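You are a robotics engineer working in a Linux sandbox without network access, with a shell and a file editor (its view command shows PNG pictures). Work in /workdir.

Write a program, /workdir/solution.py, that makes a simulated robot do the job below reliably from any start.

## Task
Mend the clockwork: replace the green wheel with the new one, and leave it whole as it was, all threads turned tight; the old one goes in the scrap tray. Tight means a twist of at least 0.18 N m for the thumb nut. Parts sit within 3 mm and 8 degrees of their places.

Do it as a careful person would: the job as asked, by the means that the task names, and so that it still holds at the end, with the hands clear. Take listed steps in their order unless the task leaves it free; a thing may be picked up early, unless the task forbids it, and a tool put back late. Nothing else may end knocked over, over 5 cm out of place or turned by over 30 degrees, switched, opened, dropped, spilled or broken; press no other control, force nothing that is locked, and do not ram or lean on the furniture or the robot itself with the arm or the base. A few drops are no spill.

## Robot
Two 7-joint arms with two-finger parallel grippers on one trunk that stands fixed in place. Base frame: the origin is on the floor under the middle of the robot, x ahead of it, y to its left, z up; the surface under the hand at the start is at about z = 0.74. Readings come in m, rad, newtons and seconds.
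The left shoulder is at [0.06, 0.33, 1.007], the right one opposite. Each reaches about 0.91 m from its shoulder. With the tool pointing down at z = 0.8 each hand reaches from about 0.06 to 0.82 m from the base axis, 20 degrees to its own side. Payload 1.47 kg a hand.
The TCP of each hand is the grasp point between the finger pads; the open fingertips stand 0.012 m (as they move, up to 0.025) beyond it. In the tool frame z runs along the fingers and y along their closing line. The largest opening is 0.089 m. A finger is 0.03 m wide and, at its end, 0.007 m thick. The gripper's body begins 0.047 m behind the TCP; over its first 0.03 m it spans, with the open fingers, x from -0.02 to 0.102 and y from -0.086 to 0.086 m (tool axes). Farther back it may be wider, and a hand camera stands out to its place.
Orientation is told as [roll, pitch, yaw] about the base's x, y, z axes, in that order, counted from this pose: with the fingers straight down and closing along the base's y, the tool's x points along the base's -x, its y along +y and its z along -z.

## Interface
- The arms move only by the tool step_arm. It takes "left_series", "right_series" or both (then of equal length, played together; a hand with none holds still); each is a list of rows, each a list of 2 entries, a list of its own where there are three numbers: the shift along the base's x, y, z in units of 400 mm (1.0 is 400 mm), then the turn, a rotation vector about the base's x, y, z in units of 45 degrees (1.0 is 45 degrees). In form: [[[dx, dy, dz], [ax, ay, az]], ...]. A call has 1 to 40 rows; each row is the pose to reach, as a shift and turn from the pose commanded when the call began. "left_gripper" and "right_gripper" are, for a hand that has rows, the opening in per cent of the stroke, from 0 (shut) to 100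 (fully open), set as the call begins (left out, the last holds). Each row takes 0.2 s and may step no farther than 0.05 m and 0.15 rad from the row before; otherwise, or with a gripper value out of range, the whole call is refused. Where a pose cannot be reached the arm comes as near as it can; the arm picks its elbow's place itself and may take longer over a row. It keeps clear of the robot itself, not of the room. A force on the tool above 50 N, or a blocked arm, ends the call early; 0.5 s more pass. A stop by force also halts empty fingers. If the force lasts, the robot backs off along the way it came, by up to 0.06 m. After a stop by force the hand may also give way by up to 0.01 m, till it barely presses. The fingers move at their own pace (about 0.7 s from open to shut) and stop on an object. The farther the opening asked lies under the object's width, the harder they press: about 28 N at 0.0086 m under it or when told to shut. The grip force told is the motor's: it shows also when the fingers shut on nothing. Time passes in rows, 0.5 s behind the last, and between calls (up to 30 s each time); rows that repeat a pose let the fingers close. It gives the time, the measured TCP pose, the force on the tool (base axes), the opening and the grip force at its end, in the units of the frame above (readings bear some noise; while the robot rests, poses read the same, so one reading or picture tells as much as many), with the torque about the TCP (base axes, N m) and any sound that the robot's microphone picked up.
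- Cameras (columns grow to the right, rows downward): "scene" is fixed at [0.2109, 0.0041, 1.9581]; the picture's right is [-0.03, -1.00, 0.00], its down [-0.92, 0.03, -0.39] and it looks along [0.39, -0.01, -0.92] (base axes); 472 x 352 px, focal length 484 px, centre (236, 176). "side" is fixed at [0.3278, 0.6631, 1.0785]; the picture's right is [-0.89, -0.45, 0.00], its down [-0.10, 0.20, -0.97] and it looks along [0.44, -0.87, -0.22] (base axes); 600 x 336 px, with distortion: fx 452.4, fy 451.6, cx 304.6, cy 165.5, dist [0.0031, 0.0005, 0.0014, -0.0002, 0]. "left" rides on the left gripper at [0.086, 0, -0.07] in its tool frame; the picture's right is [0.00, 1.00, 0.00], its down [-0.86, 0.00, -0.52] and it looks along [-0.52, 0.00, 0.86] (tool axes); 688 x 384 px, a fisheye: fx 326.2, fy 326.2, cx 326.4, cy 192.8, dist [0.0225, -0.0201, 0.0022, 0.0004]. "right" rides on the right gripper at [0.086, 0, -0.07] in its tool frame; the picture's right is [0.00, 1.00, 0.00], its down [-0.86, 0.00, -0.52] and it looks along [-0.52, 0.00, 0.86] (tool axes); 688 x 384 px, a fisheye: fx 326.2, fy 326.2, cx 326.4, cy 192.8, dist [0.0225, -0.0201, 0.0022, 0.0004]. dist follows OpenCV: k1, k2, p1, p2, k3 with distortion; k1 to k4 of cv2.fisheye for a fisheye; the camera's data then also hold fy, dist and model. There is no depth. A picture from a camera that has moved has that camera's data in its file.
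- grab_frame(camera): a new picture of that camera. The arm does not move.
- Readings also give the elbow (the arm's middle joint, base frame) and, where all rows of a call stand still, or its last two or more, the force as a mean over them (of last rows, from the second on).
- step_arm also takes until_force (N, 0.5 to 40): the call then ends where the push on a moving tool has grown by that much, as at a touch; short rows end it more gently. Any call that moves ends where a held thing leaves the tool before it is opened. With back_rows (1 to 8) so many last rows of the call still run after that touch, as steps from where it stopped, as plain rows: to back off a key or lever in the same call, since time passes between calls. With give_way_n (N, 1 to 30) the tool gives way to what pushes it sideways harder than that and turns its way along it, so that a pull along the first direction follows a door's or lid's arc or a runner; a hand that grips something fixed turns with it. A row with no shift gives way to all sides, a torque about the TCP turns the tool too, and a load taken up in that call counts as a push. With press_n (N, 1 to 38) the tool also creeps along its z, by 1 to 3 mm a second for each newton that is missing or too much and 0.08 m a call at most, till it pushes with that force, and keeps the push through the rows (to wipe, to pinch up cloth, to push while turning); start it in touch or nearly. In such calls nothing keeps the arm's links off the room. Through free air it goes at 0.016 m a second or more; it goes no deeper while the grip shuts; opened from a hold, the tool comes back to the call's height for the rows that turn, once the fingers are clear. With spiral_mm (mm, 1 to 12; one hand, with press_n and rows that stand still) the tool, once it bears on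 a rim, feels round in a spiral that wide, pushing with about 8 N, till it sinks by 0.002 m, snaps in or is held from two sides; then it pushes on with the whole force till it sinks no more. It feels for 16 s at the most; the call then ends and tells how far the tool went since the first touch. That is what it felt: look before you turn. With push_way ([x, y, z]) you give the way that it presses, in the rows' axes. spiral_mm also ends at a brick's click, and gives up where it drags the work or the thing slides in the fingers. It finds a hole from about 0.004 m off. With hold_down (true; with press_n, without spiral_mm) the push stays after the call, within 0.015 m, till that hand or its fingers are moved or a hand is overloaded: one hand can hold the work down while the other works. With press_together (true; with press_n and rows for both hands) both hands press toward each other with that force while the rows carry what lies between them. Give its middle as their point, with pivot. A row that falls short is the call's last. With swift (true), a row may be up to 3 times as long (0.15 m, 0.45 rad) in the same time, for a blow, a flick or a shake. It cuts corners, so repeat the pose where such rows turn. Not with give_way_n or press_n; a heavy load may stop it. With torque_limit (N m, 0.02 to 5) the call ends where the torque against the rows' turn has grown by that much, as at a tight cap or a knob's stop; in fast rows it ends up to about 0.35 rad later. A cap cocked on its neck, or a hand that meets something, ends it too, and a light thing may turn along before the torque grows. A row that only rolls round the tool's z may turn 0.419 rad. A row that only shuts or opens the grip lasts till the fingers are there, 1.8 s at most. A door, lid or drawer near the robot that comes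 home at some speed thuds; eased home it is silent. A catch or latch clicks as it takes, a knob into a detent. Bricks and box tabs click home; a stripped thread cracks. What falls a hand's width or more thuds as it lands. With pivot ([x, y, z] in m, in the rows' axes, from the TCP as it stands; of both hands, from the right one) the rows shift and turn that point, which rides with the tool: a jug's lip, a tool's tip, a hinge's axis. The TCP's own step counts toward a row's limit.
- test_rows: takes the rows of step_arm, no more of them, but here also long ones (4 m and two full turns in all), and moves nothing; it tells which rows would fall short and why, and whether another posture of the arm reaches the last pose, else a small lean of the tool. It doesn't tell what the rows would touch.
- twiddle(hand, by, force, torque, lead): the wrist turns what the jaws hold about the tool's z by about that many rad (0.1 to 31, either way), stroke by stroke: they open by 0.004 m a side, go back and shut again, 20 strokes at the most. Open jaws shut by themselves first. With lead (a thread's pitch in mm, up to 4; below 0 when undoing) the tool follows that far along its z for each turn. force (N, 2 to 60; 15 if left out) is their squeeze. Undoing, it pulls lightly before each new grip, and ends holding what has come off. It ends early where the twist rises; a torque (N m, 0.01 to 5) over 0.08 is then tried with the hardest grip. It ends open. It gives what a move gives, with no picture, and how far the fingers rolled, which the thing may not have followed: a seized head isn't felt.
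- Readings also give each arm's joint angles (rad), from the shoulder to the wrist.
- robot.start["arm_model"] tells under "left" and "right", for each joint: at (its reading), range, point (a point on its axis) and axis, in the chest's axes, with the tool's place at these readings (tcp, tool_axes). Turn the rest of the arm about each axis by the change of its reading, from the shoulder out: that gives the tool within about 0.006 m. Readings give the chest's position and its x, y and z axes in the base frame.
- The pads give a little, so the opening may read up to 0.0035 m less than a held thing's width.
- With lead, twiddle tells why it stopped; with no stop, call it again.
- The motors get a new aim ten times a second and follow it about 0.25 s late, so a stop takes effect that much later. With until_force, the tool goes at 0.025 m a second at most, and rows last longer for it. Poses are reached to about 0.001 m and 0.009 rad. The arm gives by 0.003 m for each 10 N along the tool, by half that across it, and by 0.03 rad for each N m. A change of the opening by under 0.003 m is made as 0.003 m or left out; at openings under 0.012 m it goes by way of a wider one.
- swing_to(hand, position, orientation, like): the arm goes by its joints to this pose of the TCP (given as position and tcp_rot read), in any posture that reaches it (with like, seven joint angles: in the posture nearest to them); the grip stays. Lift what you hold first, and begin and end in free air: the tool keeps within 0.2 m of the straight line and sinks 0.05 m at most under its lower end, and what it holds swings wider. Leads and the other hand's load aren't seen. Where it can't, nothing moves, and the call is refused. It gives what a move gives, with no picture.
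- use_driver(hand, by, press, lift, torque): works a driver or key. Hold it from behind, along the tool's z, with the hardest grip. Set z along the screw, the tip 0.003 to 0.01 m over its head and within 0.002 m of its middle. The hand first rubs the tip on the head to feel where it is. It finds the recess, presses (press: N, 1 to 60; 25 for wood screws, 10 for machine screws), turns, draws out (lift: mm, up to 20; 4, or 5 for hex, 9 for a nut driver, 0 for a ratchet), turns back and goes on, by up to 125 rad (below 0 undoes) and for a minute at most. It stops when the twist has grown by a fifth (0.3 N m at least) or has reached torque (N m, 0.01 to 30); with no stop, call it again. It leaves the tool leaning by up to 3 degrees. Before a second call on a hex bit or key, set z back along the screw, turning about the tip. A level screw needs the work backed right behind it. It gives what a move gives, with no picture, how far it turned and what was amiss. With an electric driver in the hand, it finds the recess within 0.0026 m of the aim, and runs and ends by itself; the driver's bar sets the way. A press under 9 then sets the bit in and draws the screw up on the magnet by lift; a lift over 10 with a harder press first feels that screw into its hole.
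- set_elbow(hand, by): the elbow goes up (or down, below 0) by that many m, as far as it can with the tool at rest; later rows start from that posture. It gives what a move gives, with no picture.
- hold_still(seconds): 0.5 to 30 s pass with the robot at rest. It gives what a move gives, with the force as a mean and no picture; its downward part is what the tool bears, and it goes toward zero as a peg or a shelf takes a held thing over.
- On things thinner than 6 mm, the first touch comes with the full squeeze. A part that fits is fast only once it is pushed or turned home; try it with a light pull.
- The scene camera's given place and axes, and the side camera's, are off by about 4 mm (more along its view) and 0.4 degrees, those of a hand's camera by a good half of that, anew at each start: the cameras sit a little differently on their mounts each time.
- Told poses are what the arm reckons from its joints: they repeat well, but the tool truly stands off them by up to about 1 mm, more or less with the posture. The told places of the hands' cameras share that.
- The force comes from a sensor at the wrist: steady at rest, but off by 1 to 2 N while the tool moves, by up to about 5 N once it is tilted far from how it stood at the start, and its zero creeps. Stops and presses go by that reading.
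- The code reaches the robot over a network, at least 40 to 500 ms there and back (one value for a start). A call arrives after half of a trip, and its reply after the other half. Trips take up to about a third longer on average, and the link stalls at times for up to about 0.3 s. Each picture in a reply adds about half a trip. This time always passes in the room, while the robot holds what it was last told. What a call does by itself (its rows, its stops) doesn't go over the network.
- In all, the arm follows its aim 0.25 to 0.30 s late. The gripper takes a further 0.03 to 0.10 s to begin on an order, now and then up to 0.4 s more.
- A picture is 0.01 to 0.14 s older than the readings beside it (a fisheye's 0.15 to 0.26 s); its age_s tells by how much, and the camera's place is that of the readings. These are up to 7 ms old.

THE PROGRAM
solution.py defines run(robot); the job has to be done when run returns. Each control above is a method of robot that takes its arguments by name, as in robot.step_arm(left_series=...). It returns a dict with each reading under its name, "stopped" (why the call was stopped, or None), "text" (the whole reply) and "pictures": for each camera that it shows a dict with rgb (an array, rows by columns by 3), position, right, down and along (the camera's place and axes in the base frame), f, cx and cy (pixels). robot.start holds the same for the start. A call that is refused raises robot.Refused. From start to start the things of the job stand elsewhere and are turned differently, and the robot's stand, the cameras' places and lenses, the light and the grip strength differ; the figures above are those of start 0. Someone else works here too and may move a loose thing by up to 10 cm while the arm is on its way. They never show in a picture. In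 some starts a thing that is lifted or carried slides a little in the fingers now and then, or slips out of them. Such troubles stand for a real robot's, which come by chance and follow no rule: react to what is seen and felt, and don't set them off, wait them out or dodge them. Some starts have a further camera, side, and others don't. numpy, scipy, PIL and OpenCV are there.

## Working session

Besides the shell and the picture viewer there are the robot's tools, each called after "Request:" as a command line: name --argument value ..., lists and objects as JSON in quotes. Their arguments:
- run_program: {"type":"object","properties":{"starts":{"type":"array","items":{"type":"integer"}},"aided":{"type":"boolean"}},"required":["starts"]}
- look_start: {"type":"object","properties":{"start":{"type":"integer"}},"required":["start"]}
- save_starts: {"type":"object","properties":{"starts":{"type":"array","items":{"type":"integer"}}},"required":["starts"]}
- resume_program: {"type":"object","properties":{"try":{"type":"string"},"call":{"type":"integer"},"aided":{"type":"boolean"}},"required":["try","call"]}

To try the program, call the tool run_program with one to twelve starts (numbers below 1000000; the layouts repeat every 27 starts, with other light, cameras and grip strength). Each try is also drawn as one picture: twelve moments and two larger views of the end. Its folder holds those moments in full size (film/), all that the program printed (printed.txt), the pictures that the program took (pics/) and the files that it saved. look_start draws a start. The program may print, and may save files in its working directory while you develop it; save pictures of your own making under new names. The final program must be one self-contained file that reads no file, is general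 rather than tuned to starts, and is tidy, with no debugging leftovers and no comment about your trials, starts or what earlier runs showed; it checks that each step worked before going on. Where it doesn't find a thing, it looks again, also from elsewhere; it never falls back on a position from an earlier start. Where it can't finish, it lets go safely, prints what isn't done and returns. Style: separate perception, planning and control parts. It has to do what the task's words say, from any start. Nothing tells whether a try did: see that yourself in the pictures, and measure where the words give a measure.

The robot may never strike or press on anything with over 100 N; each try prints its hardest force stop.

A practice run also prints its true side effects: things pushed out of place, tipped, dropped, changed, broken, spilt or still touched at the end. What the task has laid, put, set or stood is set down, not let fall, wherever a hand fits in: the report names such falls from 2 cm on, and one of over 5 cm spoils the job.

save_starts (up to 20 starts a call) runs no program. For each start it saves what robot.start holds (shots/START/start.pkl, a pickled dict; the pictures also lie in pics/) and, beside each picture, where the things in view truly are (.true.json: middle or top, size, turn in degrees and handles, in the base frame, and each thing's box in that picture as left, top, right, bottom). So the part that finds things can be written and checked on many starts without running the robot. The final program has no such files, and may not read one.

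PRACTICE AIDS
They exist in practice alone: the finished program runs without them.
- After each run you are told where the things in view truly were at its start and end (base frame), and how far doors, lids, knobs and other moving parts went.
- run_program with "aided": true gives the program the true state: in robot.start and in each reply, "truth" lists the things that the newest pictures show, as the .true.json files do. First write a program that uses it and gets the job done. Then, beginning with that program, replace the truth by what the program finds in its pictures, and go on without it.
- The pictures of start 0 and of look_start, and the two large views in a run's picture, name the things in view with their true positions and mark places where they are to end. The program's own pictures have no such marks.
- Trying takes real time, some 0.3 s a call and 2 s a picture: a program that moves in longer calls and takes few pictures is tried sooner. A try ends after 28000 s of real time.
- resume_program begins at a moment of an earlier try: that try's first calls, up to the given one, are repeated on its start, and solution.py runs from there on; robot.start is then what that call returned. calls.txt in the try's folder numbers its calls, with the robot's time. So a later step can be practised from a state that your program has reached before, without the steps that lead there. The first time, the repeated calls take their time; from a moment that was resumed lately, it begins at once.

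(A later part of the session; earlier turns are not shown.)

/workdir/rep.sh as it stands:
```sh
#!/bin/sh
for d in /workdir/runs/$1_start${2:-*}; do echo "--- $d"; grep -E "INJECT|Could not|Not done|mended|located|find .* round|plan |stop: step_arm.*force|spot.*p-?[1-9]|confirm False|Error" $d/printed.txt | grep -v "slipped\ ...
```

```bash
cd /workdir && ./rep.sh 019 1; ./rep.sh 019 5
```

```text
--- /workdir/runs/019_start1
 68.0 #45 v16 find new wheel round [625.01 255.01] score 0.59 [667.94 347.02 760.93] tilt0 T[0.668, 0.347, 0.76] y-36 tilt0 5s
 87.2 #57 v20 find new wheel round [667.74 346.88] score 0.58 [668.16 347.08 761.23] tilt0 T[0.668, 0.347, 0.76] y-36 tilt0 5s
 87.2 #57 located new wheel standing
 194.6 #109 INJECT left thumb nut [610. 133.6 863.3]
 220.0 #128 v26 find nut round [545.8 130.5] score 0.84 [547.6 134. 747.62] tilt179 T[0.547, 0.134, 0.747] y145 tilt180 2s
 220.0 #128 located left thumb nut fallen
 220.0 #128 plan 1 cost 3.26 w26 room6 p24 r0 y33 after 100 mid [-9.03 0. 0.22] 2s
 220.0 #128 plan -1 cost 3.28 w26 room6 p31 r0 y63 after 102 mid [-9.34 -0. 0.39] 1s
 254.7 #145 spot [482.35 186.43 766.56] p-54 r0 y153 part tilt 101 clutter 0.051 0s
 298.6 #171 v33 find nut round [510.23 172.58] score 0.86 [487.11 189.53 747.78] tilt3 T[0.487, 0.19, 0.747] y-152 tilt0 2s
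 298.6 #171 located left thumb nut standing
 570.5 #339 INJECT green wheel [ 709.4 -174.2 861.1]
 599.1 #358 v57 find green wheel round [ 708.7 -175.1] score 0.42 [ 670.37 -176.9 764.68] tilt139 T[0.67, -0.177, 0.764] y-109 tilt138 68s
 642.5 #370 v61 find green wheel round [ 705.51 -144.89] score 0.45 [ 670.06 -177.04 764.34] tilt138 T[0.67, -0.177, 0.764] y-109 tilt138 10s
 665.7 #382 v65 find green wheel round [ 670.83 -190.64] score 0.42 [ 670.25 -177.13 764.43] tilt139 T[0.67, -0.177, 0.764] y-109 tilt138 67s
 709.8 #394 v69 find green wheel round [815.39 -44.76] score 0.47 [ 670.03 -176.84 764.51] tilt138 T[0.67, -0.177, 0.764] y-109 tilt138 9s
 732.4 #406 v73 find green wheel round [ 670.93 -190.49] score 0.41 [ 670.24 -177. 764.32] tilt139 T[0.67, -0.177, 0.764] y-109 tilt138 75s
 778.1 #418 v77 find green wheel round [ 535.47 -115.1 ] score 0.42 [ 669.04 -176.51 765.74] tilt139 T[0.67, -0.177, 0.764] y-109 tilt138 50s
 822.6 #430 v81 find green wheel round [ 670.51 -189.65] score 0.42 [ 670.12 -177.06 764.07] tilt138 T[0.67, -0.177, 0.764] y-109 tilt138 74s
 872.5 #443 v85 find green wheel round [685.26 55.08] score 0.18 [686.51 -96.43 768.6 ] tilt47 T[0.67, -0.177, 0.764] y-109 tilt138 57s
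 916.6 #455 v89 find green wheel round [525.22 84.88] score 0.23 [650.86 -58.99 831.62] tilt30 T[0.67, -0.177, 0.764] y-109 tilt138 46s
 961.3 #467 v93 find green wheel round [815.14 155.24] score 0.18 [705.71 2.46 817.35] tilt28 T[0.67, -0.177, 0.764] y-109 tilt138 13s
 987.9 #479 v97 find green wheel round [625.01 255.01] score 0.16 [577.69 427.63 764.84] tilt124 T[0.67, -0.177, 0.764] y-109 tilt138 19s
1021.2 #491 v101 find green wheel round [714.85 385.12] score 0.30 [587.06 483.91 760.85] tilt46 T[0.67, -0.177, 0.764] y-109 tilt138 54s
1065.4 #503 v105 find green wheel round [572.46 487.03] score 0.26 [480.83 533.35 761.13] tilt56 T[0.67, -0.177, 0.764] y-109 tilt138 66s
1109.8 #515 v109 find green wheel round [524.87 374.88] score 0.29 [478.54 534.34 761.41] tilt58 T[0.67, -0.177, 0.764] y-109 tilt138 56s
1109.8 #515 located green wheel fallen
1109.8 #515 plan 1 cost 2.37 w14 room6 p15 r-20 y71 after 72 mid [-21.43 0. -2.42] 1s
1109.8 #515 plan -1 cost 2.03 w14 room6 p8 r-1 y92 after 76 mid [-12.79 0. -3.19] 3s
1177.1 #534 spot [ 526.45 -164.19 768.88] p-54 r-1 y-162 part tilt 74 clutter 0.028 0s
1218.0 #560 v116 find green wheel round [ 573.33 -148.35] score 0.49 [ 549.13 -152.19 759.68] tilt47 T[0.549, -0.152, 0.759] y-149 tilt48 5s
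1218.0 #560 located green wheel fallen
1218.0 #560 plan 1 cost 0.29 w51 room6 p0 r3 y164 after 0 mid [-0. -0. 8.] 1s
1218.0 #560 plan -1 cost 0.30 w51 room6 p0 r-3 y170 after 0 mid [-0. -0. 8.] 2s
1256.8 #576 spot [ 486.23 -101.67 772.82] p-48 r0 y-144 part tilt 0 clutter 0.030 0s
1294.7 #601 v123 find green wheel round [496.22 -95.38] score 0.52 [497. -95.43 761.67] tilt1 T[0.497, -0.095, 0.76] y-118 tilt0 5s
1294.7 #601 located green wheel standing
1323.7 #619 INJECT green wheel [495.9 -95.5 840.9]
1347.3 #637 v129 find green wheel round [496.2 -95.4] score 0.52 [495.64 -95.1 761.1 ] tilt1 T[0.496, -0.095, 0.76] y-107 tilt0 4s
1347.3 #637 located green wheel standing
1452.3 #708 INJECT steel wheel [535.7 55.3 872.9]
1475.7 #726 v142 find steel wheel round [536.1 55.2] score 0.54 [533.83 56.44 761.11] tilt0 T[0.534, 0.056, 0.76] y-87 tilt0 4s
1475.7 #726 located steel wheel standing
1570.0 #796 INJECT left thumb nut [486.3 189.3 817.3]
1594.9 #815 v153 find nut round [486.6 189.7] score 0.93 [487.02 189.63 748.02] tilt1 T[0.487, 0.19, 0.747] y-155 tilt0 2s
1594.9 #815 located left thumb nut standing
The clockwork is mended.
--- /workdir/runs/019_start5
 79.7 #45 v16 find new wheel round [625.87 254.25] score 0.50 [608.99 211.7 773.21] tilt0 T[0.609, 0.212, 0.772] y90 tilt0 6s
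 79.7 #45 located new wheel standing
 336.5 #159 INJECT right thumb nut [632.4 -26.2 863.4]
 370.2 #178 v26 find nut round [545.1 -20.1] score 0.84 [631.46 -28.01 773.81] tilt1 T[0.631, -0.027, 0.773] y164 tilt0 2s
 390.7 #190 v30 find nut round [631.24 -28.05] score 0.82 [631.46 -28.3 773.76] tilt0 T[0.631, -0.027, 0.773] y164 tilt0 3s
 390.7 #190 located right thumb nut fallen
 390.7 #190 plan 1 cost 0.22 w26 room6 p0 r0 y-165 after 0 mid [-7.97 0. 5.5 ] 4s
 390.7 #190 plan -1 cost 0.21 w26 room6 p0 r0 y-165 after 0 mid [-7.97 0. 5.5 ] 4s
 480.4 #232 v37 find nut round [545.36 -35.47] score 0.88 [544.85 -36.6 747.37] tilt3 T[0.544, -0.035, 0.747] y-151 tilt0 2s
 480.4 #232 located right thumb nut standing
 523.9 #254 INJECT bridge [506. 298.7 855.5]
 554.7 #273 v44 find bridge round [506.2 298.9] score 0.72 [515.2 281.23 749.18] tilt1 T[0.515, 0.282, 0.749] y-95 tilt0 11s
 554.7 #273 located bridge standing
 659.1 #322 INJECT green wheel [655.6 53.6 877. ]
 689.2 #340 v55 find green wheel round [655.2 53.9] score 0.51 [654.79 54.35 787.05] tilt0 T[0.655, 0.055, 0.786] y-90 tilt0 1s
 689.2 #340 located green wheel seated
Could not put the green wheel in the scrap tray yet: the fingers did not close on the green wheel.
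 814.1 #404 v65 find green wheel round [ 555.42 -124.55] score 0.56 [481.55 -92.91 760.34] tilt1 T[0.481, -0.092, 0.76] y-91 tilt0 5s
 837.5 #416 v69 find green wheel round [481.38 -92.57] score 0.53 [481.85 -92.8 760.23] tilt1 T[0.481, -0.092, 0.76] y-91 tilt0 5s
 837.5 #416 located green wheel standing
 874.2 #434 INJECT green wheel [481.5 -92.7 878.8]
 902.9 #452 v75 find green wheel round [481.5 -92.6] score 0.41 [ 438.28 -180.19 759.83] tilt139 T[0.437, -0.18, 0.76] y35 tilt139 69s
 950.9 #464 v79 find green wheel round [ 443.94 -168.02] score 0.46 [ 437.89 -180.21 759.25] tilt139 T[0.437, -0.18, 0.76] y35 tilt139 5s
 950.9 #464 located green wheel fallen
 950.9 #464 plan 1 cost 1.90 w14 room6 p32 r4 y-111 after 52 mid [-16.18 0. 2.78] 2s
 950.9 #464 plan -1 cost 1.98 w14 room6 p24 r-1 y-117 after 60 mid [-15.32 0. 0.64] 3s
Could not stand the green wheel up yet: the fingers did not get round the green wheel.
1022.8 #497 v85 find green wheel round [ 443.71 -168.27] score 0.43 [ 438.06 -180.19 759.23] tilt139 T[0.438, -0.18, 0.76] y35 tilt139 74s
1071.0 #509 v89 find green wheel round [ 534.58 -115.44] score 0.37 [ 438.78 -179.78 760.49] tilt139 T[0.438, -0.18, 0.76] y35 tilt139 70s
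1119.2 #521 v93 find green wheel round [ 444.68 -167.8 ] score 0.42 [ 438.14 -180.22 759.34] tilt139 T[0.438, -0.18, 0.76] y35 tilt139 67s
1168.6 #533 v97 find green wheel round [ 704.47 -146.03] score 0.10 [654.36 54.81 828.44] tilt2 T[0.438, -0.18, 0.76] y35 tilt139 2s
1194.6 #546 v101 find green wheel round [525.27 84.6 ] score 0.05 [655.81 54.71 821.46] tilt0 T[0.438, -0.18, 0.76] y35 tilt139 2s
1215.5 #558 v105 find green wheel round [685.17 54.04] score 0.02 [655.12 54.32 791.65] tilt2 T[0.438, -0.18, 0.76] y35 tilt139 4s
1244.8 #571 v109 find green wheel round [814.82 -46.41] score 0.05 [654.8 54.39 813.63] tilt1 T[0.438, -0.18, 0.76] y35 tilt139 2s
1270.7 #584 v113 find green wheel round [625.87 254.25] score 0.15 [584.36 425.87 767.79] tilt116 T[0.438, -0.18, 0.76] y35 tilt139 16s
1304.7 #596 v117 find green wheel round [815.52 153.59] score 0.02 [654.71 54.05 788.85] tilt1 T[0.438, -0.18, 0.76] y35 tilt139 2s
1326.0 #608 v121 find green wheel round [526.28 374.6 ] score 0.31 [480.55 532.15 760.29] tilt55 T[0.438, -0.18, 0.76] y35 tilt139 57s
1376.5 #620 v125 find green wheel round [463.69 533.26] score 0.25 [577.26 472.1 765.11] tilt113 T[0.438, -0.18, 0.76] y35 tilt139 63s
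1426.2 #632 v129 find green wheel round [716.32 383.93] score 0.31 [585.67 480.4 763.03] tilt129 T[0.438, -0.18, 0.76] y35 tilt139 46s
1474.5 #644 v133 find green wheel round [601.48 479.53] score 0.26 [481.4 530.75 764.62] tilt128 T[0.438, -0.18, 0.76] y35 tilt139 60s
1474.5 #644 located green wheel fallen
1474.5 #644 plan 1 cost 1.92 w51 room6 p23 r-1 y-117 after 60 mid [-0. 0. 8.] 2s
1474.5 #644 plan -1 cost 1.98 w51 room6 p23 r-1 y-117 after 60 mid [-0. 0. 8.] 2s
1549.7 #664 spot [ 503.28 -173.17 772.81] p-54 r0 y-162 part tilt 59 clutter 0.023 0s
1597.6 #689 v140 find green wheel round [ 530.56 -166. ] score 0.50 [ 512.22 -172.7 758.92] tilt46 T[0.512, -0.172, 0.759] y-132 tilt47 5s
1597.6 #689 located green wheel fallen
1597.6 #689 plan 1 cost 0.26 w51 room6 p0 r0 y-164 after 0 mid [ 0. -0. 8.] 1s
1597.6 #689 plan -1 cost 0.25 w14 room6 p0 r0 y-164 after 0 mid [10.8 -0. -2.41] 2s
Could not stand the green wheel up yet: the fingers did not get round the green wheel.
1664.7 #719 v146 find green wheel round [ 526.39 -168.56] score 0.46 [ 510.12 -173.4 758.88] tilt45 T[0.51, -0.173, 0.759] y-133 tilt47 6s
1664.7 #719 located green wheel fallen
1664.7 #719 plan 1 cost 0.26 w51 room6 p0 r0 y-164 after 0 mid [-0. 0. 8.] 2s
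1664.7 #719 plan -1 cost 0.25 w51 room6 p0 r0 y-164 after 0 mid [-0. 0. 8.] 3s
1716.4 #739 spot [ 485. -100.55 773.41] p-46 r0 y-149 part tilt 0 clutter 0.036 0s
1761.6 #763 v153 find green wheel round [495.45 -95.86] score 0.52 [494.86 -96.74 760.32] tilt1 T[0.495, -0.095, 0.76] y-126 tilt0 5s
1761.6 #763 located green wheel standing
1796.1 #780 INJECT green wheel [494.8 -96.1 818.7]
1828.7 #799 v159 find green wheel round [495.3 -95.4] score 0.49 [487.22 -82.6 758.45] tilt46 T[0.487, -0.082, 0.759] y-116 tilt47 4s
1828.7 #799 located green wheel fallen
1828.7 #799 plan 1 cost 0.16 w51 room6 p-31 r-2 y166 after 0 mid [-0. 0. 8.] 2s
1828.7 #799 plan -1 cost 0.18 w51 room6 p-31 r-2 y166 after 0 mid [-0. 0. 8.] 2s
1880.9 #820 spot [ 504.21 -181.87 775.88] p14 r0 y-88 part tilt 0 clutter 0.034 0s
1924.2 #845 v166 find green wheel round [ 504.01 -184.83] score 0.54 [ 504.32 -184.65 760.15] tilt1 T[0.504, -0.184, 0.76] y-18 tilt0 5s
1924.2 #845 located green wheel standing
The clockwork is mended.
```

```bash
cd /workdir && ls && wc -l src/* && cat build.sh && cat src/f_job.py
```

```text
build.sh
dev
guess.pkl
m1.png
m2.png
m3.png
mont.py
pics
poses.pkl
rep.sh
runs
shots
solution.py
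src
src_old
src_v2
start0
t1.py
t10.py
t11.py
t12.py
t13.py
t14.py
t15.py
t16.py
t17.py
t18.py
t19.py
t2.py
t20.py
t21.py
t22.py
t23.py
t24.py
t25.py
t26.py
t3.py
t4.py
t5.py
t6.py
t7.py
t8.py
t9.py
tab.py
tab2.py
  122 src/a_head.py
  289 src/b_shapes.py
  263 src/c_see.py
  149 src/c_solid.py
  287 src/d_plan.py
  193 src/e_control.py
  482 src/f_job.py
 1785 total
#!/bin/sh
cd /workdir; cat src/[a-f]_*.py > solution.py; [ "$1" = clean ] || cat dev/log.py $2 >> solution.py; python3 -c "import solution" && wc -l solution.py
# ======================================================================== the job

class Workplace:
    """The hands and what they have seen: where the clock, the tray and the parts are."""
    PLACES_TO_SEARCH = ((-0.03, 0.2), (-0.13, 0.03), (-0.12, -0.17), (0.03, 0.0), (0.05, -0.2), (-0.13, 0.32),
                        (0.06, 0.33), (0.16, 0.1), (0.16, -0.1))

    def __init__(self, robot):
        self.link = Link(robot)
        self.hands = [Hand(self.link, side) for side in ("left", "right")]
        self.parts = list_parts()
        self.clock, self.tray, self.clutter = None, None, None
        self.clock_moved = True

    def use(self, hand):
        for other in self.hands:
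            if other is not hand:
                other.retire()
        return hand

    def nearest_hand(self, place):
        return max(self.hands, key=lambda hand: hand.reach.slack_over(place))

    def pose_of(self, part, clock=None):
        return (clock or self.clock) @ part.seat if part.seated else part.pose

    def scene(self, hand, part):
        """All that is known to stand round a part."""
        others = [(other.shape.solid, self.pose_of(other, hand.clock)) for other in self.parts if other is not part and not other.lost]
        return Scene([(Clock.solid, hand.clock), (Tray.solid, self.tray)] + others)

    def circle(self, hand, place):
        """Views of a place at four turns of the wrist."""
        views = []
        for swing in (0.4, 1.9, 3.4, 4.9):
            post = Pose.level(place, hand.sign * swing).at_height(TABLE + 0.15)
            self.use(hand).travel(hand.reach.drawn_in(post), opening=Hand.STROKE)
            views.append(hand.look())
        return views

    # ---------------------------------------------------------------- the clock

    def locate_clock(self):
        for hand in self.hands:
            hand.unwind()
        clock = self.spot_clock()
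        near, far = sorted(self.hands, key=lambda hand: -hand.reach.slack_over(clock.at))
        views = self.circle(near, clock.at)
        rough = find_clock(views[0], clock.at, 0.04, clock.yaw + np.radians(np.arange(-9, 9.1, 1.5)), 0.002)
        self.clock = self.measure_clock(near, views, rough or clock, 0.004)
        self.measure_clock(far, self.circle(far, self.clock.at), self.clock, 0.001)
        self.survey_table(far)
        self.clock_moved = False

    def spot_clock(self):
        def views():
            yield View(self.link.picture("scene"))
            for hand in self.hands:
                self.use(hand).travel(hand.reach.vantage(np.array([0.6, hand.sign * 0.1, TABLE]), 0.36, 0.4))
                yield hand.look()

        for view in views():
            clock = find_clock(view, (0.6, 0), 0.4, np.radians(np.arange(-180, 180, 6)), 0.004)
            if clock is not None:
                return clock
        raise Mishap("the clock is not in sight")

    def measure_clock(self, hand, views, rough, doubt):
        """Finds where the clock stands for this hand and, the first time, how the hand's camera is mounted."""
        fit = (calibrate if hand.clock is None else refit_clock)(views, rough, doubt)
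        if fit.support < 0.55:
            raise Mishap("the clock's edges do not match")
        if hand.clock is None:
            hand.mount, hand.wood = fit.mount, wood_colour(views, fit.pose.at)
        hand.clock = fit.pose
        return fit.pose

    def seat_of(self, hand, part, view=None):
        """The part's seat, as the view shows it; for a round part, turned so that the fingers close across the bridge."""
        clock = hand.clock
        if view is not None:
            fit = fit_clock(view, clock)
            self.clock_moved = fit.support < 0.45 or gap(fit.pose.at, clock.at) > 0.002
            if self.clock_moved:
                raise Mishap("the clock is not where it was")
            clock = fit.pose
        return facing(part.shape, clock @ part.seat, clock.yaw + hand.sign * np.pi / 2)

    # ---------------------------------------------------------------- the tray and the table

    def locate_tray(self):
        """Finds the tray from high over where it seems to be, or else over the whole work area. Gives the view."""
        first = self.tray or find_tray(View(self.link.picture("scene")), self.clock.at, 0.35)
        places = sorted((self.clock.outward((x, y, 0)) for x, y in self.PLACES_TO_SEARCH), key=lambda place: place[1])
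        for swing, place in product((0.5, 2.0), ([] if first is None else [first.at]) + places):
            hand = self.use(self.nearest_hand(place))
            hand.travel(hand.reach.vantage(place, 0.3, swing), opening=Hand.STROKE)
            view = hand.look()
            tray = find_tray(view, place, 0.2)
            if tray is not None:
                self.tray = tray
                return view
        raise Mishap("the scrap tray is not in sight")

    def survey_table(self, hand):
        centre = self.clock.outward((-0.14, 0, 0))
        self.use(hand).travel(hand.reach.vantage(centre, 0.32, 0.25), opening=Hand.STROKE)
        self.clutter = Clutter(hand.look(), centre)

    # ---------------------------------------------------------------- the parts

    def locate(self, part):
        """Finds a part however it lies: round its last place first, then over the whole work area."""
        shape, best = part.shape, Sighting(part.shape.telling)
        places = [self.clock.outward((x, y, 0)) for x, y in self.PLACES_TO_SEARCH]
        if part.pose is not None:
            places = [part.pose.at] + sorted(places, key=lambda place: gap(place, part.pose.at))
        for place in places:
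            sighting = self.look_round(part, place)
            if sighting.score > shape.telling - 0.05 and gap(sighting.pose.at, place) > 0.05:
                sighting = self.look_round(part, sighting.pose.at)
            best = max(best, sighting)
            if best.score > shape.telling + SURE:
                break
        if best.pose is None:
            raise Mishap(f"the {part.name} is not in sight")
        hand, upright = self.nearest_hand(best.pose.at), standing_pose(shape, best.pose)
        part.pose, part.seated = upright or best.pose, is_on(hand.clock @ part.seat, shape, best.pose)
        part.standing = upright is not None and plan_grip(hand.reach, part, self.scene(hand, part)) is not None
        part.lost = part.done = False

    def look_round(self, part, place):
        hand = self.nearest_hand(place)
        return find_part(self.circle(hand, place), self.scene(hand, part), part.shape, hand.clock @ part.seat, place, part.missed_at)

    def confirm(self, hand, part):
        """Looks whether a loose part is where it is thought to be, and sharpens the pose of one that stands."""
        view, shape = hand.look(), part.shape
        seen = (fit_standing(view, shape, part.pose) if part.standing else fit_lying([view], shape, part.pose)).pose
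        if not still_there(view, self.scene(hand, part), shape, seen, part.pose):
            raise Mishap(f"the {part.name} is not where it was")
        if part.standing:
            part.pose = facing(shape, seen.at_height(part.pose.at[2]), 0)

    def check_load(self, hand):
        """Measures how the part sits in the fingers, and gives the view."""
        view, hold = hand.look(), hand.hold
        guess, shape = hand.pose @ hold.gripped, hold.part.shape
        fit = fit_held(view, shape, guess) if hold.regular else fit_lying([view], shape, guess)
        if fit.support > 0.45:
            hold.pose = hand.pose.inverse() @ fit.pose
        return view


class Job(Workplace):
    """Takes the clock apart down to the green wheel and builds it up again.

    Each step is chosen from how things stand. A part counts as lost from when a hand goes for it
    until it has been seen in its new place, so a step that fails is followed by a search.
    """
    TIGHT = 0.3
    MOST_STEPS, MOST_MISHAPS = 90, 16

    def __init__(self, robot):
        super().__init__(robot)
        left_nut, right_nut, bridge, steel, self.green, new = self.parts
        self.assembly = (new, steel, bridge, left_nut, right_nut)
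        self.inspected = False

    def steps_left(self):
        """What remains to be done, the next step first."""
        parts, green = self.parts, self.green
        steps = [(self.clock_moved, "find the clock", self.locate_clock), (self.tray is None, "find the scrap tray", self.locate_tray)]
        steps += [(part.lost, f"find the {part.name}", self.locate, part) for part in parts]
        steps += [(part.fallen, f"stand the {part.name} up", self.rescue, part) for part in parts]
        steps += [(green.seated and part.seated, f"take off the {part.name}", self.lay_aside, part) for part in parts if part is not green]
        steps += [(not green.done, "put the green wheel in the scrap tray", self.scrap, green)]
        steps += [(not part.done, f"fit the {part.name}", self.install, part) for part in self.assembly]
        steps += [(not self.inspected, "see that the green wheel is still in the scrap tray", self.inspect)]
        return [step for is_due, *step in steps if is_due]

    def run(self):
        mishaps = 0
        for _ in range(self.MOST_STEPS):
            if mishaps == self.MOST_MISHAPS or not self.steps_left():
                break
            if not self.attempt(*self.steps_left()[0]):
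                mishaps += 1
                self.recover()
        for hand in self.hands:
            self.attempt(f"clear the {hand.side} hand", hand.retire)
        left = "; ".join(step[0] for step in self.steps_left())
        print(f"Not done: {left}." if left else "The clockwork is mended.")

    def attempt(self, label, step, *arguments):
        try:
            step(*arguments)
        except Mishap as mishap:
            print(f"Could not {label} yet: {mishap}.")
            return False
        return True

    def recover(self):
        """Empties the hands safely and takes them to their resting places."""
        for hand in sorted(self.hands, key=lambda hand: hand.pose.at[2]):
            for _ in range(3):
                if self.attempt(f"empty the {hand.side} hand", self.unload, hand):
                    break
            for action in (hand.let_go, hand.withdraw, hand.retire, hand.unwind):
                self.attempt(f"clear the {hand.side} hand", action)

    def unload(self, hand):
        """Stands the load on the table, unless it is on its pin or caught."""
        hand.glide(rest=3)
        if hand.hold is not None and not hand.hold.part.seated:
            z = hand.carrying_height(hand.pose.axes)
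            if hand.pose.at[2] > z - 0.002 or not hand.feel_to(z, 5):
                self.park(hand, [hand])

    # ---------------------------------------------------------------- taking

    def take(self, hand, part):
        part.lost, part.done, part.pose = True, False, self.pose_of(part)
        (self.take_off if part.seated else self.take_standing)(self.use(hand), part)

    def take_standing(self, hand, part):
        shape, expected = part.shape, part.pose
        grip = plan_grip(hand.reach, part, self.scene(hand, part))
        if grip is None:
            raise Mishap(f"there is no room round the {part.name}")
        hand.travel(hand.reach.drawn_in(grip.shifted(0.06 * UP)), opening=shape.width + 2 * FINGER_ROOM)
        self.confirm(hand, part)
        grip = grip_for(shape, part.pose, grip.yaw + (0 if shape.round else wrap(part.pose.yaw - expected.yaw)))
        self.grip_loose(hand, part, Grasp(grip, shape.width), True)
        if hand.feel(0.03 * UP, 10):
            raise Mishap(f"the {part.name} is caught")
        part.failed_grasps.clear()

    def grip_loose(self, hand, part, grasp, regular):
        """Grips a loose part; where that fails, the grasp and the place are trusted less from then on."""
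        part.failed_grasps.append(grasp.hand)
        part.missed_at.append(part.pose.outward(part.shape.middle))
        hand.hold = hand.close_on(part, grasp, regular)
        part.missed_at.clear()

    def grip_seated(self, hand, part):
        """Grips a part that is on its pin or studs. Gives the hold and the seat."""
        shape, yaw = part.shape, hand.clock.yaw + hand.sign * np.pi / 2
        hand.travel(grip_for(shape, self.seat_of(hand, part), yaw).shifted(0.05 * UP), opening=shape.width + 2 * FINGER_ROOM)
        view = hand.look()
        seat = self.seat_of(hand, part, view)
        rise = rise_on_pin(view, shape, seat) or 0.0
        part.pose = seat.shifted(rise * UP if rise > 0.002 else 0)
        return hand.close_on(part, Grasp(grip_for(shape, part.pose, yaw), shape.width)), seat

    def take_off(self, hand, part):
        hold, seat = self.grip_seated(hand, part)
        if part.shape is Nut:
            self.unscrew(hand, part, part.pose.at[2] - seat.at[2])
        hand.hold = hold
        if hand.feel_to(seat.at[2] - hold.pose.at[2] + part.shape.travel + 0.007, 10):
            raise Mishap(f"the {part.name} is caught")
        part.seated = False

    def fetch(self, part, goal):
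        """Gets a part into a hand that reaches the goal, by way of the table where no hand reaches both places."""
        source = self.pose_of(part).at

        def slack(hand):
            return min(hand.reach.slack_over(place) for place in (source, goal))

        hand = max(self.hands, key=slack)
        if slack(hand) < ENOUGH_SLACK:
            hand = self.nearest_hand(goal)
            if hand.reach.slack_over(source) < ENOUGH_SLACK and hand is not self.nearest_hand(source):
                self.lay_aside(part, [hand])
        self.take(hand, part)
        return hand

    # ---------------------------------------------------------------- setting down

    def set_down(self, hand, goal):
        """Lowers the load onto the table or the tray with the hand about in that pose, lets go and backs out."""
        hold = hand.hold
        part, pose, doubt = hold.part, goal @ hold.pose, 0.01 if hold.regular else 0.02
        hand.travel(hand.reach.drawn_in(goal.at_height(max(hand.carrying_height(goal.axes), goal.at[2] + 0.045))))
        if hold.regular:
            self.check_load(hand)
            goal = pose @ hold.pose.inverse()
        hand.move(goal.shifted((0.035 + doubt) * UP))
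        landed = hand.feel_to(goal.at[2] + 0.006, 3) or hand.feel_to(goal.at[2] - doubt, 2, stride=0.0015)
        if not landed or hand.pose.at[2] > goal.at[2] + doubt:
            self.clutter.forbid(pose.at)
            raise Mishap(f"the {part.name} found no footing")
        part.pose = (hand.pose @ hold.pose).at_height(pose.at[2])
        hand.open_for(hold.width)
        hand.feel(0.02 * hand.pose.axes[:, 2], 8)
        hand.move(hand.reach.drawn_in(hand.pose.shifted(0.04 * hand.pose.axes[:, 2])), stride=0.015, rest=2)

    def park(self, hand, hands):
        """Puts the load on a free spot that all of these hands reach."""
        hold = hand.hold
        part, reaches = hold.part, [other.reach for other in hands]
        goal = plan_parking(hold, hand.pose, self.clock, reaches, self.clutter, self.scene(hand, part))
        if goal is None:
            raise Mishap(f"there is no free spot for the {part.name}")
        self.set_down(hand, goal)
        part.standing = hold.regular and part.pose.tilt < 0.1
        if part.standing:
            part.pose = facing(part.shape, part.pose, 0).at_height(TABLE + part.shape.height)
            self.confirm(hand, part)
            part.lost = False

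    # ---------------------------------------------------------------- the steps

    def lay_aside(self, part, next_hands=()):
        hand = self.nearest_hand(self.pose_of(part).at)
        self.survey_table(hand)
        self.take(hand, part)
        self.park(hand, [hand, *next_hands])

    def rescue(self, part):
        """Picks up a fallen or hemmed-in part and puts it down in the open, as near to upright as the wrist allows."""
        plans = [(*plan_rescue(hand.reach, part, self.scene(hand, part)), hand) for hand in self.hands]
        _, grasp, hand = min(plans, key=lambda plan: plan[0] + 0.3 * (plan[2] is not self.nearest_hand(part.pose.at)))
        if grasp is None:
            return self.make_room(part)
        self.survey_table(hand)
        part.lost = True
        part.failed_grasps.append(grasp.hand)
        hand.travel(hand.reach.drawn_in(backed_off(grasp.hand).shifted(0.03 * UP)), opening=grasp.width + 2 * grasp.room)
        hand.move(backed_off(grasp.hand), rest=2)
        self.confirm(hand, part)
        self.grip_loose(hand, part, grasp, False)
        way = plan_exit(part.shape, part.pose, grasp, self.scene(hand, part))
        if hand.feel(0.03 * way, 5, 0.002) or hand.feel_to(max(hand.carrying_height(hand.pose.axes), hand.pose.at[2] + 0.005), 5):
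            raise Mishap(f"the {part.name} is caught")
        part.failed_grasps.clear()
        self.check_load(hand)
        self.park(hand, [hand])
        hand.retire()
        hand.unwind()

    def make_room(self, part):
        """Takes away the nearest neighbour of a part that the fingers cannot get at."""
        if part is self.green and gap(part.pose.at, self.tray.at) < Tray.side / 2:
            part.done = True
            return

        def distance(other):
            return other.shape.solid.distance(self.pose_of(other).inward(part.pose.at))

        part.lost = True
        neighbours = [other for other in self.parts if other is not part and (other.seated or other.standing) and distance(other) < 0.06]
        if not neighbours:
            raise Mishap(f"the fingers cannot get at the {part.name}")
        nearest = min(neighbours, key=distance)
        self.lay_aside(next(other for other in self.parts if other.seated) if nearest.seated else nearest)

    def scrap(self, part):
        self.locate_tray()
        hand = self.fetch(part, self.tray.at)
        for _ in range(3):
            expected, goal = self.tray, plan_scrapping(hand.reach, self.tray, hand.hold)
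            hand.travel(hand.reach.drawn_in(goal.upright().at_height(hand.carrying_height())))
            tray = find_tray(hand.look(), expected.at, 0.12)
            if tray is None:
                raise Mishap("the scrap tray is not where it was")
            self.tray = tray
            if gap(tray.at, expected.at) < 0.015:
                break
        self.set_down(hand, plan_scrapping(hand.reach, self.tray, hand.hold))
        if not green_in(hand.look(), self.tray):
            raise Mishap("the green wheel does not show in the tray")
        part.lost, part.standing, part.done = False, False, True

    def install(self, part):
        seat = self.clock @ part.seat
        if part.seated:
            hand, part.lost, part.pose = self.use(self.nearest_hand(seat.at)), True, seat
        else:
            hand = self.fetch(part, seat.at)
            self.thread_on(hand, part)
        if part.shape is Nut:
            self.screw_down(hand, part)
        self.check_seated(hand, part)
        part.lost, part.done = False, True

    def inspect(self):
        if not green_in(self.locate_tray(), self.tray):
            self.green.lost, self.green.done = True, False
            raise Mishap("the green wheel does not show in the tray")
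        self.inspected = True

    # ---------------------------------------------------------------- pins and threads

    def check_seated(self, hand, part):
        hand.travel(grip_for(part.shape, self.seat_of(hand, part), hand.clock.yaw + hand.sign * np.pi / 2).shifted(0.05 * UP))
        view = hand.look()
        rise = rise_on_pin(view, part.shape, self.seat_of(hand, part, view))
        if rise is not None and rise > 0.002:
            self.take_off(hand, part)
        if rise is None or rise > 0.002:
            raise Mishap(f"the {part.name} is not down on its seat")

    def thread_on(self, hand, part):
        """Lowers the load over its pin or studs as far as it goes, and lets go."""
        shape, hold = part.shape, hand.hold
        entry = shape.travel * UP
        hand.travel((self.seat_of(hand, part) @ hold.pose.inverse()).shifted(entry + 0.007 * UP))
        for offset in search_pattern(0.0009):
            view = self.check_load(hand)
            if hold.pose.tilt > 0.12:
                raise Mishap(f"the {part.name} has tipped in the fingers")
            seat = self.seat_of(hand, part, view)
            goal = (seat @ hold.pose.inverse()).shifted(offset)
            hand.settle(goal.shifted(entry + 0.0025 * UP))
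            top = goal.at[2] + shape.travel
            hand.feel_to(top - 0.0035, 2, stride=0.001)
            if hand.pose.at[2] < top - 0.002:
                break
            hand.glide((top + 0.003 - hand.pose.at[2]) * UP, rest=2)
        else:
            raise Mishap(f"the {part.name} does not go over its pin")
        part.seated, part.pose = True, seat
        if shape is Nut:
            hand.feel_to(goal.at[2] + Nut.thread - 0.002, 2, stride=0.001)
            hand.hold = None
            return
        self.ease_home(hand, goal, 0.08 if shape.round else 0.004)
        hand.open_for(shape.width)
        hand.feel(0.02 * UP, 5)

    def ease_home(self, hand, goal, play):
        """Slides a threaded part down, working it to and fro where teeth or pins hold it up."""
        for k, nudge in enumerate(search_pattern(0.0006)[2:]):
            if hand.pose.at[2] < goal.at[2] + 0.007 or not hand.feel_to(goal.at[2] + 0.006, 3, stride=0.003):
                hand.feel_to(goal.at[2] - 0.003, 3, stride=0.001)
            if hand.pose.at[2] < goal.at[2] + 0.0018:
                return
            hand.settle(goal.nudged([*nudge, 0, 0, play * (-1) ** k]).at_height(hand.pose.at[2] + 0.0015))

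    def regrip_wound_back(self, hand, part, way):
        """Lets go of a nut, rolls the wrist back against the way of turning, and grips again."""
        hand.open_for(Nut.width)
        hand.roll(hand.room_to_roll(-way))
        hand.shut_on(part, Nut.width)

    def unscrew(self, hand, part, risen):
        """Turns a nut until a light pull takes it off its thread."""
        while risen < Nut.thread + 0.004:
            angle = hand.room_to_roll(1)
            lead = Nut.pitch * angle / (2 * np.pi)
            hand.roll(angle, lead)
            risen += lead
            if risen > Nut.thread + 0.0006:
                z = hand.pose.at[2]
                if not hand.feel(0.004 * UP, 4, 0.001):
                    return
                hand.glide((z - hand.pose.at[2]) * UP)
            self.regrip_wound_back(hand, part, 1)
        raise Mishap(f"the {part.name} does not come off")

    def screw_down(self, hand, part):
        """Runs a nut down its thread and tightens it."""
        lowest = grip_for(Nut, self.seat_of(hand, part), 0).at[2] - 0.002
        if not hand.holds(Nut.width):
            self.grip_seated(hand, part)
        for _ in range(10):
            angle = hand.room_to_roll(-1)
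            if hand.roll(angle, Nut.pitch * angle / (2 * np.pi), torque_limit=0.1) or hand.pose.at[2] < lowest:
                break
            self.regrip_wound_back(hand, part, -1)
        hand.open_for(Nut.width)
        hand.roll(hand.swing_toward(hand.sign * np.pi))
        if not any(hand.twist_tight(self.TIGHT) for _ in range(3)):
            raise Mishap(f"the {part.name} does not get tight")
        hand.feel(0.02 * UP, 5)


def run(robot):
    Job(robot).run()
```

```bash
cd /workdir && cat src/c_solid.py
```

```text
class Sight:
    """A view prepared for matching solids: which way its edges run, and which material each pixel looks like."""

    def __init__(self, view, scene):
        self.view, self.scene = view, scene
        light = np.log(cv2.GaussianBlur(view.rgb, (0, 0), 0.8) / (view.wood * view.level) + 0.06).astype(np.float32)
        bluer, greener = light[..., 2] - light[..., :2].mean(2), light[..., 1] - light[..., 0]
        self.materials = np.stack([ramp(-bluer, 0.15, 0.45) * ramp(greener, -0.55, -0.4), ramp(greener, 0.25, 0.5),
                                   ramp(bluer, 0, 0.2) * ramp(greener, 0.45, 0.3), ramp(bluer, 0.5, 0.8)])
        layers = np.dstack([np.log(view.rgb + 0.25 * view.level), 0.7 * np.clip(bluer, -0.6, 0.6)])
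        dy, dx = np.gradient(cv2.GaussianBlur(layers, (0, 0), 1.3), axis=(0, 1))
        self.energy = (dx ** 2 + dy ** 2).sum(2)
        self.normals = (((dx + 1j * dy) ** 2).sum(2) / (self.energy + 0.0012)).astype(np.complex64)

    def spots(self, points):
        """Places in the picture as complex numbers."""
        return (self.view.project(points) @ (1, 1j)).astype(np.complex64)

    def cells(self, spots):
        return (spots.imag + 0.5).astype(np.int32) * self.energy.shape[1] + (spots.real + 0.5).astype(np.int32)

    def on_edge(self, spots, along):
        return -(self.normals.take(self.cells(spots), mode="clip") * (along.conj() / (np.abs(along) + 1e-6)) ** 2).real

    def alike(self, spots, materials):
        return 0.4 * self.materials.take(self.cells(spots) + materials * self.energy.size, mode="clip")

    def patches(self, shape, distance):
        """How much the picture round each pixel is of the part's material, with edges that no known thing explains."""
        busy = self.energy / (self.energy + 0.0012)
        for solid, pose in self.scene.things:
            known = pose.outward(solid.edges(pose.inward(self.view.camera.at)).at)
            for pixel in np.round(self.view.project(known[self.view.shows(known)])).astype(int):
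                cv2.circle(busy, pixel.tolist(), 4, 0, -1)
        return cv2.GaussianBlur(self.materials[shape.material] * busy, (0, 0), shape.radius / 2 * self.view.focal[0] / distance)

    def sweep(self, shape, pose, shifts):
        """How well edges and materials agree with the picture, for the pose at each of these small shifts."""
        eye, middle = self.view.camera.at, pose.outward(shape.middle)
        edges, (core, materials) = shape.solid.edges(pose.inward(eye))[::2], shape.solid.core
        count, spots = len(edges.at), self.spots(pose.outward(np.vstack([edges.at, core])))
        along = self.spots(pose.outward(edges.at + 0.0005 * edges.along)) - spots[:count]
        scales = (np.linalg.norm(middle - eye) / np.linalg.norm(middle + shifts - eye, axis=1)).astype(np.float32)
        spots = self.spots(middle + shifts)[:, None] + scales[:, None] * (spots - self.spots(middle))
        return self.on_edge(spots[:, :count], along).mean(1) + self.alike(spots[:, count:], materials).mean(1)

    def tally(self, shape, pose):
        """A stricter agreement for one pose, over what is in sight only, and the share that is in sight."""
        edges, (core, materials) = shape.solid.edges(pose.inward(self.view.camera.at)), shape.solid.core
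        seen, core_seen = self.sees(pose.outward(edges.at)), self.sees(pose.outward(core))
        if not (seen.any() and core_seen.any()):
            return 0.0, 0.0
        edges = edges[seen]
        spots = self.spots(pose.outward(edges.at))
        traced, _, weight = trace_edges(self.view, edges, pose, 3)
        close = (weight > 0) * np.exp(-(np.abs(traced @ (1, 1j) - spots) / 1.5) ** 2)
        on_edge = close * self.on_edge(spots, self.spots(pose.outward(edges.at + 0.0005 * edges.along)) - spots)
        return on_edge.mean() + 0.5 * self.alike(self.spots(pose.outward(core)), materials)[core_seen].mean(), seen.mean()

    def sees(self, points):
        return self.view.shows(points) & ~self.scene.hides(self.view.camera.at, points)


@dataclass(order=True)
class Sighting:
    score: float = 0.0
    pose: Pose = field(default=None, compare=False)


class Survey:
    """Several views of one spot, in which a part is looked for however it lies; some places may have misled before."""

    def __init__(self, views, scene, shape, misleading=()):
        self.views, self.scene, self.shape, self.misleading = views, scene, shape, misleading
        self.sights = [Sight(view, scene) for view in views]

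    def find(self, centre, half):
        best = Sighting()
        for place in islice(self.likely_places(centre, half), self.shape.tries):
            best = max(best, self.find_at(place))
            if best.score > self.shape.telling + SURE:
                break
        return best if best.pose is None else max(best, self.find_at(best.pose.outward(self.shape.middle)))

    def find_at(self, place):
        return max(map(self.refine, self.guesses(place)), default=Sighting())

    def refine(self, guess):
        """Fits a pose to the pictures and scores it; less where it lies inside other things or hangs in the air."""
        pose = fit_lying(self.views, self.shape, guess).pose
        agreement, share = np.array([sight.tally(self.shape, pose) for sight in self.sights]).T
        room = self.scene.distance(pose.outward(self.shape.solid.creases.at)).min()
        doubt = 60 * max(-0.0012 - room, 0) + 0.05 * ramp(room, 0.002, 0.005) + 20 * max(room - STAND_TOP - 0.002, 0)
        doubt += sum(0.03 for place in self.misleading if np.linalg.norm(place - pose.outward(self.shape.middle)) < 0.006)
        return Sighting(agreement @ share / (share.sum() + 0.4) - doubt, pose)

    def likely_places(self, centre, half):
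        """Where a patch like the part shows in all pictures that can see the place, the clearest first."""
        centre = np.array([*centre[:2], TABLE])
        places = centre + lattice(*[np.arange(-half, half, 0.004)] * 2, np.arange(0.005, 0.1, 0.004))
        room = self.scene.distance(places)
        places = places[(room > 0.003) & (room < self.shape.radius + STAND_TOP + 0.004)]
        total, count = 0, 0
        for sight in self.sights:
            patches = sight.patches(self.shape, np.linalg.norm(sight.view.camera.at - centre))
            seen = sight.view.shows(places)
            total, count = total + seen * np.log(patches.take(sight.cells(sight.spots(places)), mode="clip") + 0.01), count + seen
        promise = (count >= 2) * np.exp(total / np.maximum(count, 1)) * np.minimum(count, 3) / 3
        while promise.max() > 0.025:
            place = places[promise.argmax()]
            promise[np.abs(places - place).max(1) < 0.009] = 0
            yield place

    def guesses(self, place):
        """The poses with their middle near a place that agree best with the pictures, in different attitudes."""
        shape = self.shape
        shares = [sight.sees(place + 0.8 * shape.radius * directions(20)).mean() for sight in self.sights]
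        witnesses = [(sight, share) for sight, share in zip(self.sights, shares) if share > 0.3]
        if len(witnesses) < 2:
            return []
        shifts = lattice(*[np.linspace(-0.0066, 0.0066, 7 if shape.round else 4)] * 3)
        poses = [Pose(place, axes) @ Pose(-shape.middle) for axes in shape.attitudes]
        scores = np.array([sum(share * sight.sweep(shape, pose, shifts) for sight, share in witnesses) for pose in poses])
        found = []
        for k in np.argsort(-scores.max(1)):
            like = sum(poses[k].axes[:, 2] @ pose.axes[:, 2] > 0.85 for pose in found)
            if len(found) < 6 and like < (1 if shape.round else 2):
                found.append(poses[k].shifted(shifts[scores[k].argmax()]))
        return found


def find_part(views, scene, shape, seat, centre, misleading):
    """The best sighting of a part: on its seat, or lying round a place."""
    survey = Survey(views, scene, shape, misleading)
    best = max(survey.refine(seat.shifted(rise * UP)) for rise in np.arange(0, shape.travel, 0.003))
    if best.score < shape.telling + SURE:
        best = max(best, survey.find(centre, 0.17))
    if best.score < shape.telling + SURE and shape is Bridge:
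        best = max(best, Survey(views, scene, OverturnedBridge, misleading).find(centre, 0.17))
    return best


def still_there(view, scene, shape, seen, expected):
    """Whether a pose that was fitted to one view bears out the expected one."""
    agreement, share = Sight(view, scene).tally(shape, seen)
    shift = np.linalg.norm(seen.outward(shape.middle) - expected.outward(shape.middle))
    return share < 0.15 or (agreement > shape.telling - 0.08 and shift < 0.004)
```

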